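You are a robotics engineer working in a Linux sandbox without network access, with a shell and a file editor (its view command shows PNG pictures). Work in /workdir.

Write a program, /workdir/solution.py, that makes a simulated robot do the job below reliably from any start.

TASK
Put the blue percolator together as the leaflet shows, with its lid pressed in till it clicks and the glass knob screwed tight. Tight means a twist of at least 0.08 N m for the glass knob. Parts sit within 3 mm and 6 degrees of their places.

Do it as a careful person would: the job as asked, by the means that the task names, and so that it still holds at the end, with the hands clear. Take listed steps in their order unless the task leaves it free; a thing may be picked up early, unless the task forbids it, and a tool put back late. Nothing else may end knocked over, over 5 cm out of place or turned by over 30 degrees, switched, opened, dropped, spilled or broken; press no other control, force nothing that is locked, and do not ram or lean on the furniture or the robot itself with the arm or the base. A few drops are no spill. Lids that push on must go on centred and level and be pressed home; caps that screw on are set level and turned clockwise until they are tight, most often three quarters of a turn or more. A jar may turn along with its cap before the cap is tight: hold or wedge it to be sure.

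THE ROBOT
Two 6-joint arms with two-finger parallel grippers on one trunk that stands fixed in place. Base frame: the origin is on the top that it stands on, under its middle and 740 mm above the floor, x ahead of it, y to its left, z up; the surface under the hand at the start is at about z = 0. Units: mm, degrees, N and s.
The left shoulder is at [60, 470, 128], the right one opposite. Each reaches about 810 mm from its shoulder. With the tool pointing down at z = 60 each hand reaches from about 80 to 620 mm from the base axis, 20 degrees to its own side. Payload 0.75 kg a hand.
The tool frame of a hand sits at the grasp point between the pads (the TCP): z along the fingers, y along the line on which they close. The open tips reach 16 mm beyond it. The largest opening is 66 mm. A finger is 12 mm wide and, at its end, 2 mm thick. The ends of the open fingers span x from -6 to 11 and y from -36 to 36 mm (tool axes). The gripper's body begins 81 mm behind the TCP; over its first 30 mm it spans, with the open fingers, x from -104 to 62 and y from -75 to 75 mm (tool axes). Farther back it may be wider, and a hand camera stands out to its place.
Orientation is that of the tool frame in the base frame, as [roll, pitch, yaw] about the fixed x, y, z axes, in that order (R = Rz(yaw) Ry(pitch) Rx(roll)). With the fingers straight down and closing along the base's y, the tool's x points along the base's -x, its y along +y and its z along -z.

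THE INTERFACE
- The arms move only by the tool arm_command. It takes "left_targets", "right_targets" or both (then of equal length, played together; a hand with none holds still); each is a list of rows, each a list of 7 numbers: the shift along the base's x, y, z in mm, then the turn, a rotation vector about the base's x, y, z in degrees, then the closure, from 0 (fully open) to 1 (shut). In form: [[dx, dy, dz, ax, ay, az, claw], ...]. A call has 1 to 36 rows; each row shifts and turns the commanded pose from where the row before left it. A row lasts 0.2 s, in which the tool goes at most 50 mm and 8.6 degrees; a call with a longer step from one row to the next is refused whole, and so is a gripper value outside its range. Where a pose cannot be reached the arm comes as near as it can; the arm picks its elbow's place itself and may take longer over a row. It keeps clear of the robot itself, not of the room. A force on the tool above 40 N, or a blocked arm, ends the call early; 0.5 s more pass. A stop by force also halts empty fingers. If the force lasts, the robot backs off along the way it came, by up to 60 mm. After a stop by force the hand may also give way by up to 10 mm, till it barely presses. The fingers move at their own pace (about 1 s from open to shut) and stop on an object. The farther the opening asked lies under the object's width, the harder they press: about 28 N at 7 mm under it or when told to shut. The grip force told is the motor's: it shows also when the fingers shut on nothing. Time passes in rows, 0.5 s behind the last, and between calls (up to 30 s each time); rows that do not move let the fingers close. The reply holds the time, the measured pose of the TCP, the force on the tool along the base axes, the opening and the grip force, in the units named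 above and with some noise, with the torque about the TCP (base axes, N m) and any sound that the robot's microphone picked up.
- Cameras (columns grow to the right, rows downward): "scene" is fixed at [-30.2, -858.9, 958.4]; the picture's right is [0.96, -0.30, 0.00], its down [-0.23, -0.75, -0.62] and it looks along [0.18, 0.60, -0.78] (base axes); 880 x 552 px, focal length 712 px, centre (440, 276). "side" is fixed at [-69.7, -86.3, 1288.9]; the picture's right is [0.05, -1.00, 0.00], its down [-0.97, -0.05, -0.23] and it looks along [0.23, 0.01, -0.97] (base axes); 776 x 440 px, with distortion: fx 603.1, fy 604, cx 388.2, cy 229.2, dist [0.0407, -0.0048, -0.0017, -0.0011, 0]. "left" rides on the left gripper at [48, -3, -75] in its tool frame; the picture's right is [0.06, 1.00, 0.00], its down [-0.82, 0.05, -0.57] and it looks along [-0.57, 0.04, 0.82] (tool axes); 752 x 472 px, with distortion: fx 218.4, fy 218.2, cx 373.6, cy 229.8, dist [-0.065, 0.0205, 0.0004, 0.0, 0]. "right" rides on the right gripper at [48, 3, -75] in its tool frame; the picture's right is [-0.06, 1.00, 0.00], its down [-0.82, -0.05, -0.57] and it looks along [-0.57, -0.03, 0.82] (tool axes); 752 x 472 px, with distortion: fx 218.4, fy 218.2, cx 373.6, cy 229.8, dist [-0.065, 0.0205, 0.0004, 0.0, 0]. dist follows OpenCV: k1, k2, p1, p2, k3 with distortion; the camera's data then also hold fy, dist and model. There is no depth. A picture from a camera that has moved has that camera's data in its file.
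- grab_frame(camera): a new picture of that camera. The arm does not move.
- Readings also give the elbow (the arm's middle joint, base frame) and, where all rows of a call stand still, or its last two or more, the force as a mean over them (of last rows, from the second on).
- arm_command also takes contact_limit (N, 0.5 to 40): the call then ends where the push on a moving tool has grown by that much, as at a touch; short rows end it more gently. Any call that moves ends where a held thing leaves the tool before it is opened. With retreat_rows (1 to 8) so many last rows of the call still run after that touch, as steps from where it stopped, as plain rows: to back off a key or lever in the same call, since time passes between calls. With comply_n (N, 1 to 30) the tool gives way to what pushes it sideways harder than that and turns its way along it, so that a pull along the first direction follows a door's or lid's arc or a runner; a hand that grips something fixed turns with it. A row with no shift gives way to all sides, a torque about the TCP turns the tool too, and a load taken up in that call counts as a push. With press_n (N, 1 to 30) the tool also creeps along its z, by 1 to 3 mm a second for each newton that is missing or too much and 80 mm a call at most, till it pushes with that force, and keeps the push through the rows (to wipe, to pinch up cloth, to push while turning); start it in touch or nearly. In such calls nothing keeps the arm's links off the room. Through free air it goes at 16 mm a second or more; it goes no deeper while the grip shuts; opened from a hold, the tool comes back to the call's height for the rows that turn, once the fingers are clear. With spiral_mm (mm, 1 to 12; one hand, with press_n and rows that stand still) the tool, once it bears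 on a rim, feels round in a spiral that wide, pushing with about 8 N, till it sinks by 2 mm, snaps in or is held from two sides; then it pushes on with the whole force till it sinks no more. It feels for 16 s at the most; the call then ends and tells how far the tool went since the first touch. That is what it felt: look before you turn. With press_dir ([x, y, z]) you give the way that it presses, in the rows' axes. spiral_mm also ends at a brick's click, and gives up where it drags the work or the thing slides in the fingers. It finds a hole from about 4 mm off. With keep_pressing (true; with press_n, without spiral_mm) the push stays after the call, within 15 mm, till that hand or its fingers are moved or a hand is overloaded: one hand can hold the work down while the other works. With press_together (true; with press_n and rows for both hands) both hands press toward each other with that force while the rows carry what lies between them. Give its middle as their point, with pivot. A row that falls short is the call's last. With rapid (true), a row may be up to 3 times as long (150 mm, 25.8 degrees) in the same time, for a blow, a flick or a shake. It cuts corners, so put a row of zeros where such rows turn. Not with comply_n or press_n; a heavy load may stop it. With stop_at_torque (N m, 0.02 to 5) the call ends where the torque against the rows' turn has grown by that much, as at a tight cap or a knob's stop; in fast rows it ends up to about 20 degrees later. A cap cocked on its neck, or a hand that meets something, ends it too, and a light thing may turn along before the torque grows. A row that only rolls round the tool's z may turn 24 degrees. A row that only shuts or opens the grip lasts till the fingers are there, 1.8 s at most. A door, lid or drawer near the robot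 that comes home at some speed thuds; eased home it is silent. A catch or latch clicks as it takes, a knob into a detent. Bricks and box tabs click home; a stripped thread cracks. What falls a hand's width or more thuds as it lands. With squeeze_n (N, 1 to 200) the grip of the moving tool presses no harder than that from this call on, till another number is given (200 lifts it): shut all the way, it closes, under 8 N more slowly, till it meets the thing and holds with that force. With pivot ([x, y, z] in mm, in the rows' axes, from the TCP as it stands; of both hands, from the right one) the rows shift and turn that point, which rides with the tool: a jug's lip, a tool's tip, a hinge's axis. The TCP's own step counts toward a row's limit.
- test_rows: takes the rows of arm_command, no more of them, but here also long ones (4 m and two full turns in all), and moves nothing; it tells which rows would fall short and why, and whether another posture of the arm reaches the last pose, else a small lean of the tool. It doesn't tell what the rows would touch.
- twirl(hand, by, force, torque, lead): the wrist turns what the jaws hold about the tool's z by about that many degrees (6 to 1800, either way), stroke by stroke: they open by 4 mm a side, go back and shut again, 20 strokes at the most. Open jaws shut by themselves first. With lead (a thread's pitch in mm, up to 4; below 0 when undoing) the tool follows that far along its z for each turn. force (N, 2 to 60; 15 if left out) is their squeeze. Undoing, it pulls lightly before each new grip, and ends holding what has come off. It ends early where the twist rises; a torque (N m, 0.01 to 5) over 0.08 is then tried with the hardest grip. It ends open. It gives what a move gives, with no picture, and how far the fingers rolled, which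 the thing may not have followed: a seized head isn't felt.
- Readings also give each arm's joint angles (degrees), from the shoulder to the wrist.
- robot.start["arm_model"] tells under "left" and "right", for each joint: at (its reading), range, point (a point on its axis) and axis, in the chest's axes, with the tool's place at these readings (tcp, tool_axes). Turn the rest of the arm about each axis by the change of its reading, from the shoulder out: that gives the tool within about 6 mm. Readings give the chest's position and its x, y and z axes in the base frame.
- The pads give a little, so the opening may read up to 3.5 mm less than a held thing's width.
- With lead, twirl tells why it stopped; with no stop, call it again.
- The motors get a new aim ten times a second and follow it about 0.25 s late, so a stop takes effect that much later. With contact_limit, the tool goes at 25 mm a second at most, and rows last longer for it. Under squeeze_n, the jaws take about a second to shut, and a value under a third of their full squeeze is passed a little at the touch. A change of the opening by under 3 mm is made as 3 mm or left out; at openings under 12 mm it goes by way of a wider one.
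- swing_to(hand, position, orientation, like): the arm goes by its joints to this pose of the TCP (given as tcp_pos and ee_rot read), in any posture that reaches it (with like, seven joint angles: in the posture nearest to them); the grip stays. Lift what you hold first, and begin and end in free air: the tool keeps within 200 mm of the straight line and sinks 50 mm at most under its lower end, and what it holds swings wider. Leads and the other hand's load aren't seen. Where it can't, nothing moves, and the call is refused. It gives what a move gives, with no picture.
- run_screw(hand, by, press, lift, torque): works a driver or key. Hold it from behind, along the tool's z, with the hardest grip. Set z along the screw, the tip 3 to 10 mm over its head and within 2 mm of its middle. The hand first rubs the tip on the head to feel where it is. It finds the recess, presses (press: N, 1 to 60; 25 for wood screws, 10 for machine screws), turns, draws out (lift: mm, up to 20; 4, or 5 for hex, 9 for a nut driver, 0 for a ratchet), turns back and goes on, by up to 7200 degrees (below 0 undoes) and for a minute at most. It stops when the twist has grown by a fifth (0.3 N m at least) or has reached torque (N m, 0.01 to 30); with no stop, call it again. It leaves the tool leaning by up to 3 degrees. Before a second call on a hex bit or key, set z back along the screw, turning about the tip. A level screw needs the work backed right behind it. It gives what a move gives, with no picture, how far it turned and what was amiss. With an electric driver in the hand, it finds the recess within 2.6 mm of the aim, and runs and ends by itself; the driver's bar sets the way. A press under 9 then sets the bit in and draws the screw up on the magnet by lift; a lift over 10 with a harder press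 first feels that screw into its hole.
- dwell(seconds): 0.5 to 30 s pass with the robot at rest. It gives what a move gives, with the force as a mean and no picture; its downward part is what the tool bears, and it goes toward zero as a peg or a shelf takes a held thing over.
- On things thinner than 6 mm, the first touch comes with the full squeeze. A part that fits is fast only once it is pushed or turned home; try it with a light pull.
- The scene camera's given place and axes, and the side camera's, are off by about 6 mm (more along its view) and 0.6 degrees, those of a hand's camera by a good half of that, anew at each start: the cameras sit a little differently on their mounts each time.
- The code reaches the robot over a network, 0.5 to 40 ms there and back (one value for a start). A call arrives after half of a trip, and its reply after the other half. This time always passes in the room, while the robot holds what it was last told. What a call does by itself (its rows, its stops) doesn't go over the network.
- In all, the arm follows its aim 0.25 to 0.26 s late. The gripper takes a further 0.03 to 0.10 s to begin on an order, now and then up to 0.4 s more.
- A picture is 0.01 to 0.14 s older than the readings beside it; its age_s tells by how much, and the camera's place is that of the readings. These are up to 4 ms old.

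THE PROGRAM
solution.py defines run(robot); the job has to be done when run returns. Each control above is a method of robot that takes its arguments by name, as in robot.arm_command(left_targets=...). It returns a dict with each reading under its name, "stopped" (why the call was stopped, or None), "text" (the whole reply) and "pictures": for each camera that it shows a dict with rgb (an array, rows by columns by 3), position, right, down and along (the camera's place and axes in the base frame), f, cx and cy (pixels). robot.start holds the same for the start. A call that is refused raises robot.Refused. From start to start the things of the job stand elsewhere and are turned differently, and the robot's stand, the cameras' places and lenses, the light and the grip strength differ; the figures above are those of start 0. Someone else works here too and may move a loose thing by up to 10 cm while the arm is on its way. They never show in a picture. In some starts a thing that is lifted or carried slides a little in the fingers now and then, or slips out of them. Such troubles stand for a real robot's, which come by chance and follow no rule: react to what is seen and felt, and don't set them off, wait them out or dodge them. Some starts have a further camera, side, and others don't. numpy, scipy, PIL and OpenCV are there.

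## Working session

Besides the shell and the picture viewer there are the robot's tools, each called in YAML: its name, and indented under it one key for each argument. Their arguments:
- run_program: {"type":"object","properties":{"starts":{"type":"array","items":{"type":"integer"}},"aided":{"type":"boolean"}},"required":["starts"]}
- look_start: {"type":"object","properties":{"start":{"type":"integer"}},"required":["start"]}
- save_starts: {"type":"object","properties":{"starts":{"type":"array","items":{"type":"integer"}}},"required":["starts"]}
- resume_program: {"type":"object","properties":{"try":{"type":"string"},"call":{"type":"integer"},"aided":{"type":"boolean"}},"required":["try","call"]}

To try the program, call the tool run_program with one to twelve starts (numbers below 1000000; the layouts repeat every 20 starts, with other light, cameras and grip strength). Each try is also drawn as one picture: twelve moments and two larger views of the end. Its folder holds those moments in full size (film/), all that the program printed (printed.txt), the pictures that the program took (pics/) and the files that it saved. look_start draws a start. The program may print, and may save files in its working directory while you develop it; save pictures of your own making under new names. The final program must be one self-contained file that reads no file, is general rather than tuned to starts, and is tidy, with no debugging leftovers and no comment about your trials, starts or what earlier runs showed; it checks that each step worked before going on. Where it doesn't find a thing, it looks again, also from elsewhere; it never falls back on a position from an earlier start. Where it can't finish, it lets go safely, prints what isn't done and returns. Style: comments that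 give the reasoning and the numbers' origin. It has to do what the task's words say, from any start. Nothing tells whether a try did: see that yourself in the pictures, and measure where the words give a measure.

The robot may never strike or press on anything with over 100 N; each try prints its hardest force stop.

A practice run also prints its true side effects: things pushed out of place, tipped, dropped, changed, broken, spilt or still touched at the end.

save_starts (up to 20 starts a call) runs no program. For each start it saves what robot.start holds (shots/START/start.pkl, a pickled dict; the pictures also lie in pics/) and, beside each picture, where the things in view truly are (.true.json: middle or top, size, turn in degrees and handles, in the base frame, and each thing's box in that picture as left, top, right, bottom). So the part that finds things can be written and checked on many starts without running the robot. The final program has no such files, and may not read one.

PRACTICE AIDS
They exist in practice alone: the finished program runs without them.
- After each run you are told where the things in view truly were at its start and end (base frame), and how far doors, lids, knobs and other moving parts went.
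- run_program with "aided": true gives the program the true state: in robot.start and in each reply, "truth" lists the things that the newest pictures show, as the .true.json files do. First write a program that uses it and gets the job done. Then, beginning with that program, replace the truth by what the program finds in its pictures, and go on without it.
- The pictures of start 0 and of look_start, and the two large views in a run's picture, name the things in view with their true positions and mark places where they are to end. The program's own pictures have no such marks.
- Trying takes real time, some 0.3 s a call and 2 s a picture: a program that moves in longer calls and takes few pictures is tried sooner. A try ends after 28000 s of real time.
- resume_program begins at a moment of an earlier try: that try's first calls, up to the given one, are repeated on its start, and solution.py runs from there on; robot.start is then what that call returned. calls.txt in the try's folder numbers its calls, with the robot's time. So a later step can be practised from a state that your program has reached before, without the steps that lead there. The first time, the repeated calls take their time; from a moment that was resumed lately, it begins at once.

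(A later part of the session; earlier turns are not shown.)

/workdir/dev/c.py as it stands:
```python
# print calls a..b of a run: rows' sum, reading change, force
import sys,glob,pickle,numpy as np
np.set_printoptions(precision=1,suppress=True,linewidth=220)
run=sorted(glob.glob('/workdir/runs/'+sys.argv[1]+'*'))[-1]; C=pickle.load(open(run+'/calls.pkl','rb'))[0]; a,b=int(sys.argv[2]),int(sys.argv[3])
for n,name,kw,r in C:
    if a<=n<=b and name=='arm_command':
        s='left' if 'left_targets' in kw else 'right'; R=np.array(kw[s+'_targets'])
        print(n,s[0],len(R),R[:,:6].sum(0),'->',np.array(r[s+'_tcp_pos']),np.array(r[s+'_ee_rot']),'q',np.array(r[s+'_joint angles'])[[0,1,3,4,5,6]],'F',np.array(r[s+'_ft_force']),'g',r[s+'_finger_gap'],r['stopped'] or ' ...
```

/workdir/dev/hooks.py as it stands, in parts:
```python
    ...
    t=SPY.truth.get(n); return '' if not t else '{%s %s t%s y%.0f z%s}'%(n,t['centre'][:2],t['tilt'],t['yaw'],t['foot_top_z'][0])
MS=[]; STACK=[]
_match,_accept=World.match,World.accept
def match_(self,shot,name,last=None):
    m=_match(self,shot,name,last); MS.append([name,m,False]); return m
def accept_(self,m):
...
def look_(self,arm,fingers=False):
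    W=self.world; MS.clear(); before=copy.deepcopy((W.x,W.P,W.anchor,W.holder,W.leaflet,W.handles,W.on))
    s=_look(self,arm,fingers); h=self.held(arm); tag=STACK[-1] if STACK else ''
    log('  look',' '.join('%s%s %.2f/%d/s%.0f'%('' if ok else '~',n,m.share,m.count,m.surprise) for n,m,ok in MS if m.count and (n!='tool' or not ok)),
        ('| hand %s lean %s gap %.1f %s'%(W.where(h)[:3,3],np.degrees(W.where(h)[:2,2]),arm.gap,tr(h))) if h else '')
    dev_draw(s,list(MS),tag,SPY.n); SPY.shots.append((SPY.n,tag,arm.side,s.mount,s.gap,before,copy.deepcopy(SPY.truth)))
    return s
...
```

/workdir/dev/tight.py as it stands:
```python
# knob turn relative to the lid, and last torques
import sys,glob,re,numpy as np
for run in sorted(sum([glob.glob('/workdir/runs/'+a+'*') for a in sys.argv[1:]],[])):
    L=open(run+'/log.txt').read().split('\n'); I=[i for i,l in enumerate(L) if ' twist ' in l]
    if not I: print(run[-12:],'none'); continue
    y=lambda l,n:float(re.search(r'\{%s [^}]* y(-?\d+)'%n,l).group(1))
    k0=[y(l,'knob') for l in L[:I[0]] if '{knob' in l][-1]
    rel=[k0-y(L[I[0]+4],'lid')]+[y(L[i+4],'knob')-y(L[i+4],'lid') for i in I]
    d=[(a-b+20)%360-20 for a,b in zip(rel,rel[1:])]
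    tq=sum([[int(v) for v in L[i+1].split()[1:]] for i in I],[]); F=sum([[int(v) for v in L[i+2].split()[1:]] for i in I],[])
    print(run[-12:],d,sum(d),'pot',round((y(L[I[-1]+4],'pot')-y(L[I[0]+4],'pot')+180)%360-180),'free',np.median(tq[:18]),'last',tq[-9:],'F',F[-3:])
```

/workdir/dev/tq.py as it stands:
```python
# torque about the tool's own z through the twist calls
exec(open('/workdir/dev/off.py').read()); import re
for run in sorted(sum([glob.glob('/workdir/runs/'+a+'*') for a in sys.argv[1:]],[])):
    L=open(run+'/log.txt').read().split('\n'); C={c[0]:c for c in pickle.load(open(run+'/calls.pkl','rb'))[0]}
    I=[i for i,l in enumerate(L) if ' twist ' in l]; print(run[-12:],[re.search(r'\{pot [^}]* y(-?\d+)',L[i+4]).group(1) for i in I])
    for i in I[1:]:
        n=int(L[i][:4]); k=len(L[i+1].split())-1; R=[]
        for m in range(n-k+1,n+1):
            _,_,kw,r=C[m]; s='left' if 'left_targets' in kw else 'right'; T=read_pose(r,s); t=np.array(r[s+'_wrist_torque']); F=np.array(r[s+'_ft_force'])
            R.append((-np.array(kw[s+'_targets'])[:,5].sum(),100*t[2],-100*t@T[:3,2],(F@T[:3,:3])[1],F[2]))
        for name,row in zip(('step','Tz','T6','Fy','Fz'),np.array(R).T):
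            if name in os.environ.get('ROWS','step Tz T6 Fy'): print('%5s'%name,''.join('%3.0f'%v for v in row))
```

```bash
cd /workdir; python3 dev/tight.py 034_ | cut -c1-120; ROWS="step Tz Fy Fz" python3 dev/tq.py 034_start237;  awk '$1>=198 && $1<=225' runs/034_start230/log.txt | cut -c1-260; python3 dev/c.py 034_start230 206 209 | cut -c1-170; awk '$1>=470 && $1<=480' runs/034_start243/log.txt | cut -c1-330;  python3 dev/c.py 034_start243 474 480 | cut -c1-170
```

```text
034_start229 [91.0, 238.0, 33.0] 362.0 pot -5 free 3.0 last [5, 6, 1, -1, 6, 13, 14, 13, 25] F [10, 10, 11]
034_start230 [88.0, 237.0, 34.0, 1.0] 360.0 pot -12 free 5.0 last [2, 5, 10, 16, 19, 15, 18, 19, 29] F [8, 7, 5]
034_start231 [91.0, 238.0, 32.0] 361.0 pot -5 free 4.0 last [13, 17, 16, 12, 18, 18, 15, 13, 40] F [13, 12, 14]
034_start232 [89.0, 238.0, 33.0] 360.0 pot -3 free 4.0 last [7, 7, 6, 9, 14, 18, 14, 12, 50] F [14, 13, 15]
034_start233 [91.0, 241.0, 29.0] 361.0 pot -1 free 1.0 last [2, 3, 6, 8, 13, 13, 11, 14, 26] F [17, 16, 17]
034_start234 [89.0, 239.0, 33.0] 361.0 pot -4 free 4.0 last [8, 0, 7, 11, 19, 19, 15, 13, 38] F [13, 12, 12]
034_start235 [89.0, 178.0, 55.0, 37.0, 1.0] 360.0 pot -5 free 3.0 last [7, 17, 11, 11, 18, 17, 17, 11, 28] F [16, 16, 15
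034_start236 [90.0, 236.0, 31.0] 357.0 pot -3 free 4.0 last [7, 5, 1, 6, 12, 17, 19, 18, 15] F [15, 15, 15]
034_start237 [88.0, 238.0, 40.0, 20.0] 386.0 pot -15 free 6.0 last [12, 14, 16, 19, 15, 23, 16, 9, 35] F [13, 12, 6]
034_start238 [89.0, 237.0, 34.0] 360.0 pot -3 free 5.0 last [1, 7, 8, 7, 5, 7, 11, 11, 31] F [17, 14, 15]
034_start239 [88.0, 239.0, 40.0, 40.0, 36.0, 2.0] 445.0 pot -7 free 4.0 last [3, 1, 13, 14, 15, 21, 18, 22, 17] F [4, 4,
034_start243 [89.0, 239.0, 23.0] 351.0 pot -1 free 3.5 last [2, 7, 7, 4, 10, 16, 18, 16, 17] F [14, 13, 14]
034_start237 ['-100', '-104', '-104', '-115']
 step  15 15 15 15 15 15 15 15 15 15 15 15 15 15 15 15
   Tz   0  7  6  6  4  7  2  6  3  4  9  8  9  9  2 -2
   Fy  -2  5  7  5  9  5  2  5 -0 -3 -6 -8-11 -6  9 12
   Fz   5  2  4  6  6  7 10  9 12  9  9 10  8 11 18 17
 step   8  8  8  8  8 -0
   Tz   1  0  2  5 17 12
   Fy  -5 -1  3 -0  9  9
   Fz  12  4  5  8  4  4
 step   8  8  8 -0  8 -0 -0  8
   Tz  14 16 19 15 23 16  9 35
   Fy  -2  2  1  1 -5 -6 -5 10
   Fz   7  4  6  7 14 13 12  6
 202   look ~plate 0.60/97/s1 ~plate 0.60/97/s1 ~plate 0.60/97/s0 plate 0.60/97/s1 | hand [ 2.6  0.2 27.4] lean [9.  0.8] gap 18.9 {plate [280.0, 163.0] t0 y-145 z35.0}
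 202 fit left plate -189.38439187199344
 207   look ~plate 0.63/97/s2 ~plate 0.63/97/s2 ~plate 0.63/97/s1 plate 0.63/97/s2 basket 0.77/128/s1 stem 0.47/71/s3 pot 0.93/126/s2 lid 0.94/30/s1 | hand [ 2.7  0.3 27.3] lean [9.7 0.3] gap 18.9 {plate [231.0, -21.0] t2 y80 z171.0}
 208    !! None left hand out of reach, approached as far as the arm can: row 2 (row 2: the arm is stretched; short by 3.0 mm and 0.0 degrees)
 208 PRINT Setback: the left arm stopped: out of reach.
 208 recover
 211 fit left plate -204.35874673876953
 216   look ~plate 0.62/97/s1 ~plate 0.62/97/s1 ~plate 0.63/97/s0 plate 0.62/97/s1 basket 0.84/116/s1 stem 0.49/80/s3 pot 0.87/97/s1 lid 0.83/166/s1 | hand [ 2.7  0.3 27.2] lean [9.9 0. ] gap 18.9 {plate [216.0, -38.0] t1 y65 z167.0}
 223   approach 6 calls [-1.  -0.5 -0.8] drag 4.6
 225   look ~plate 0.81/98/s2 ~plate 0.81/98/s2 ~plate 0.82/98/s1 plate 0.81/98/s2 pot 0.87/108/s1 lid 0.85/64/s2 | hand [ 2.8  0.2 27. ] lean [9.6 0.3] gap 18.9 {plate [260.0, -59.0] t1 y65 z152.0}
206 l 1 [0. 0. 0. 0. 0. 0.] -> [225.9 -19.7 198.3] [178.5 -10.5  -9.9] q [  74.7   29.    54.6   -8.9   90.5 -115.9] F [-3.8 13.3 -4.3] g 18.9 
208 l 3 [ 27.  -38.6 -11.9   1.9  -0.3   0.4] -> [249.7 -56.5 192.1] [-179.6   -9.9   -9.9] q [  73.4   48.7   20.3   -9.5  106.7 -119.6] F [-3.9 11.9 -3.6] g 18.9 
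209 l 2 [-2.8  8.9 13.  -0.   0.1  0.1] -> [248.2 -50.7 192.1] [-178.5   -9.4  -10. ] q [  73.4   46.9   23.8   -9.5  106.2 -119.4] F [  5.6 -16.4   2.2] g 18.9 
 471   look knob 0.52/60/s3 
 475    !! stopped in row 1 (left hand): the held thing left the tool; the commanded pose is now the measured one stopped in row 1 (left hand): the held thing left the tool; the commanded pose is now the measured one
 475 PRINT Setback: the left arm stopped: stopped in row 1 (left hand): the held thing left the tool; the commanded pose is now the measured one.
 475 recover
 477 hunt knob [173.2 -65.9  59.2]
 478    !! None left hand out of reach, approached as far as the arm can: row 11 (row 11: joint 5 at its end (1 is at the shoulder); short by 15.0 mm and 8.0 degrees)
 478 PRINT Setback: the left arm stopped: out of reach.
 478 recover
 478 hunt knob [173.2 -65.9  59.2]
474 l 2 [ 0.7 -4.  21.3 -1.9 -0.3 -0. ] -> [178.8 -66.1  60.1] [178.   -0.6  99. ] q [78.2 44.7 52.8 -2.  83.  -2.6] F [ 0.9 -1.  -6.3] g 31.2 
475 l 1 [0. 0. 0. 0. 0. 0.] -> [178.7 -66.1  60.3] [178.   -0.6  98.9] q [78.2 44.7 52.8 -2.  83.  -2.6] F [ 1.  -4.   0.3] g 0.0 stopped in row 1 (left hand): the held t
476 l 3 [0. 0. 0. 0. 0. 0.] -> [178.7 -66.1  60.3] [178.   -0.6  98.9] q [78.2 44.7 52.8 -2.  83.  -2.6] F [ 1.8 -4.3  0.1] g 9.9 
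477 l 5 [ 0.3  0.7 70.  -0.  -0.   0.5] -> [179.4 -66.4 127.4] [178.   -1.   99.5] q [78.2 44.9 39.6 -2.1 96.5 -2.5] F [-3.5 13.3 -5.7] g 9.9 
478 l 13 [ -3.4 132.3 194.3   0.7  -0.  -36.2] -> [176.6  20.9 319.1] [178.5   0.2  78.3] q [ 76.   34.7  18.8  -1.6 125.7 -26.7] F [  2.7 -13.8   6.4] g 9.9 
479 l 4 [ -1.   46.    5.5   1.4  -0.8 -15.1] -> [177.1  68.5 327.3] [178.9  -0.7  63.1] q [ 74.4  17.6  46.5  -1.5 115.7 -43.2] F [  4.  -16.3   9.8] g 9.9 
480 l 1 [0. 0. 0. 0. 0. 0.] -> [177.   68.7 326.8] [178.9  -0.7  63.1] q [ 74.4  17.5  46.7  -1.5 115.6 -43.2] F [  4.9 -16.5  10.6] g 9.9 
```

```bash
cd /workdir && sed -i "s/^    m=_match(self,shot,name,last); MS.append(\[name,m,False\]); return m/    m=_match(self,shot,name,last)\n    if self is WORLD[0]: MS.append([name,m,False])\n    return m/; s/^MS=\[\]; STACK=\[\]/MS=[]; STACK=[]; WORLD=[None]/; s/W=self.world; MS.clear()/W=WORLD[0]=self.world; MS.clear()/" dev/hooks.py; grep -o "^ *[0-9]* \|{pot[^}]*}" runs/034_start237/log.txt | grep -B1 pot | grep -v "^--" | paste - - | tr '\n' ';'; echo; awk '/add knob/{f=1} f' runs/034_start237/log.txt | sed 's/~knob [^ ]* ~knob [^ ]* ~knob [^ ]* //' | cut -c1-200 | head -32
```

```text
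  35 	{pot [241.0, -15.0] t0 y-73 z0.0}; 115 	{pot [241.0, -15.0] t0 y-73 z0.0}; 185 	{pot [241.0, -15.0] t0 y-73 z0.0}; 239 	{pot [241.0, -15.0] t0 y-73 z0.0}; 302 	{pot [240.0, -16.0] t0 y-73 z0.0}; 355 	{pot [246.0, -16.0] t0 y-100 z0.0}; 402 	{pot [246.0, -13.0] t0 y-104 z0.0}; 436 	{pot [246.0, -14.0] t0 y-104 z0.0}; 474 	{pot [246.0, -15.0] t0 y-115 z0.0};
 302 add knob
 302 pick knob ('right', array([ -8., 211.,  24.,   0.,   0.,   0.,  -0.]), 'Grip', None)
 307   look knob 0.71/52/s1 
 310   look knob 0.80/53/s1 
 313   approach 3 calls [-0.2 -0.3 -0.6] drag 4.7
 318   lower True 5 calls [-0.3  0.5 -0.5] F 4.7 drag 4.6
 320   lower True 2 calls [ 0.7  1.  -0. ] F 4.6 drag 4.6
 322   look knob 0.71/60/s2 
 327   look knob 0.73/38/s2 | hand [ 2.8  0.1 23.1] lean [ 2.7 -0.5] gap 32.4 {knob [268.0, -499.0] t0 y139 z35.0}
 327 fit right knob 218.32121185309165
 332   look knob 0.64/36/s2 lid 0.79/141/s5 | hand [ 3.   0.1 23.7] lean [ 1.5 -0.5] gap 31.7 {knob [208.0, -40.0] t3 y-3 z186.0}
 335   approach 2 calls [-1.  -0.6  0.1] drag 4.0
 337   look knob 0.66/36/s1 lid 0.90/69/s6 | hand [ 3.1  0.2 23.9] lean [ 1.1 -0.8] gap 31.7 {knob [240.0, -14.0] t1 y-3 z166.0}
 339   approach 2 calls [0.3 0.4 1.3] drag 3.0
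 348   lower False 9 calls [-1.2  0.3 -5.2] F 8.6 drag 4.0
 348 screw
 354   twist False 
        tq -3 7 6 6 3 12 
        Fz 7 -3 0 0 3 2 
        z  173.7 174.1 174.0 173.8 173.5 173.6 gap 32.0
 355     {knob [247.0, -15.0] t0 y-91 z154.0} {lid [247.0, -15.0] t0 y-155 z129.0} {pot [246.0, -16.0] t0 y-100 z0.0}
 359 screw
 364   look lid 0.85/118/s6 
 370   approach 6 calls [0.  0.1 2.1] drag 5.5
 374   lower True 4 calls [ 0.  -0.1 -0.2] F 3.9 drag 5.1
 376   lower True 2 calls [ 0.2  0.1 -0. ] F 4.8 drag 4.9
 378   look lid 0.95/86/s1 
 385   lower False 6 calls [ -0.3   0.2 -10. ] F 11.2 drag 4.9
 401   twist False 
        tq 0 7 6 6 4 7 2 6 3 4 9 8 9 9 2 -2 
        Fz 5 2 4 6 6 7 10 9 12 9 9 10 8 11 18 17 
        z  180.3 180.6 180.5 180.4 180.3 180.1 179.8 179.5 179.2 179.2 178.5 178.1 177.6 177.1 176.5 176.1 gap 31.1
```

```bash
cd /workdir && cat build.sh && wc -l src/*.py && ls runs | tail -30
```

```text
#!/bin/sh
# build.sh            -> final program;  build.sh FILE -> with dev hooks and an experiment
cd /workdir
if [ -z "$1" ]; then cat src/*.py > solution.py; else cat src/*.py dev/hooks.py "$@" > solution.py; fi
python3 -m py_compile solution.py && wc -l solution.py
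   291 src/a_base.py
   330 src/b_vision.py
   146 src/c_arm.py
   372 src/d_plan.py
   311 src/e_find.py
   562 src/f_job.py
  2012 total
031_start219
031_start220
031_start221
031_start222
031_start223
032_start206
033_start206
033_start214
033_start216
033_start220
033_start222
033_start224
033_start225
033_start226
033_start227
033_start228
033_start64
033_start82
034_start229
034_start230
034_start231
034_start232
034_start233
034_start234
034_start235
034_start236
034_start237
034_start238
034_start239
034_start243
```

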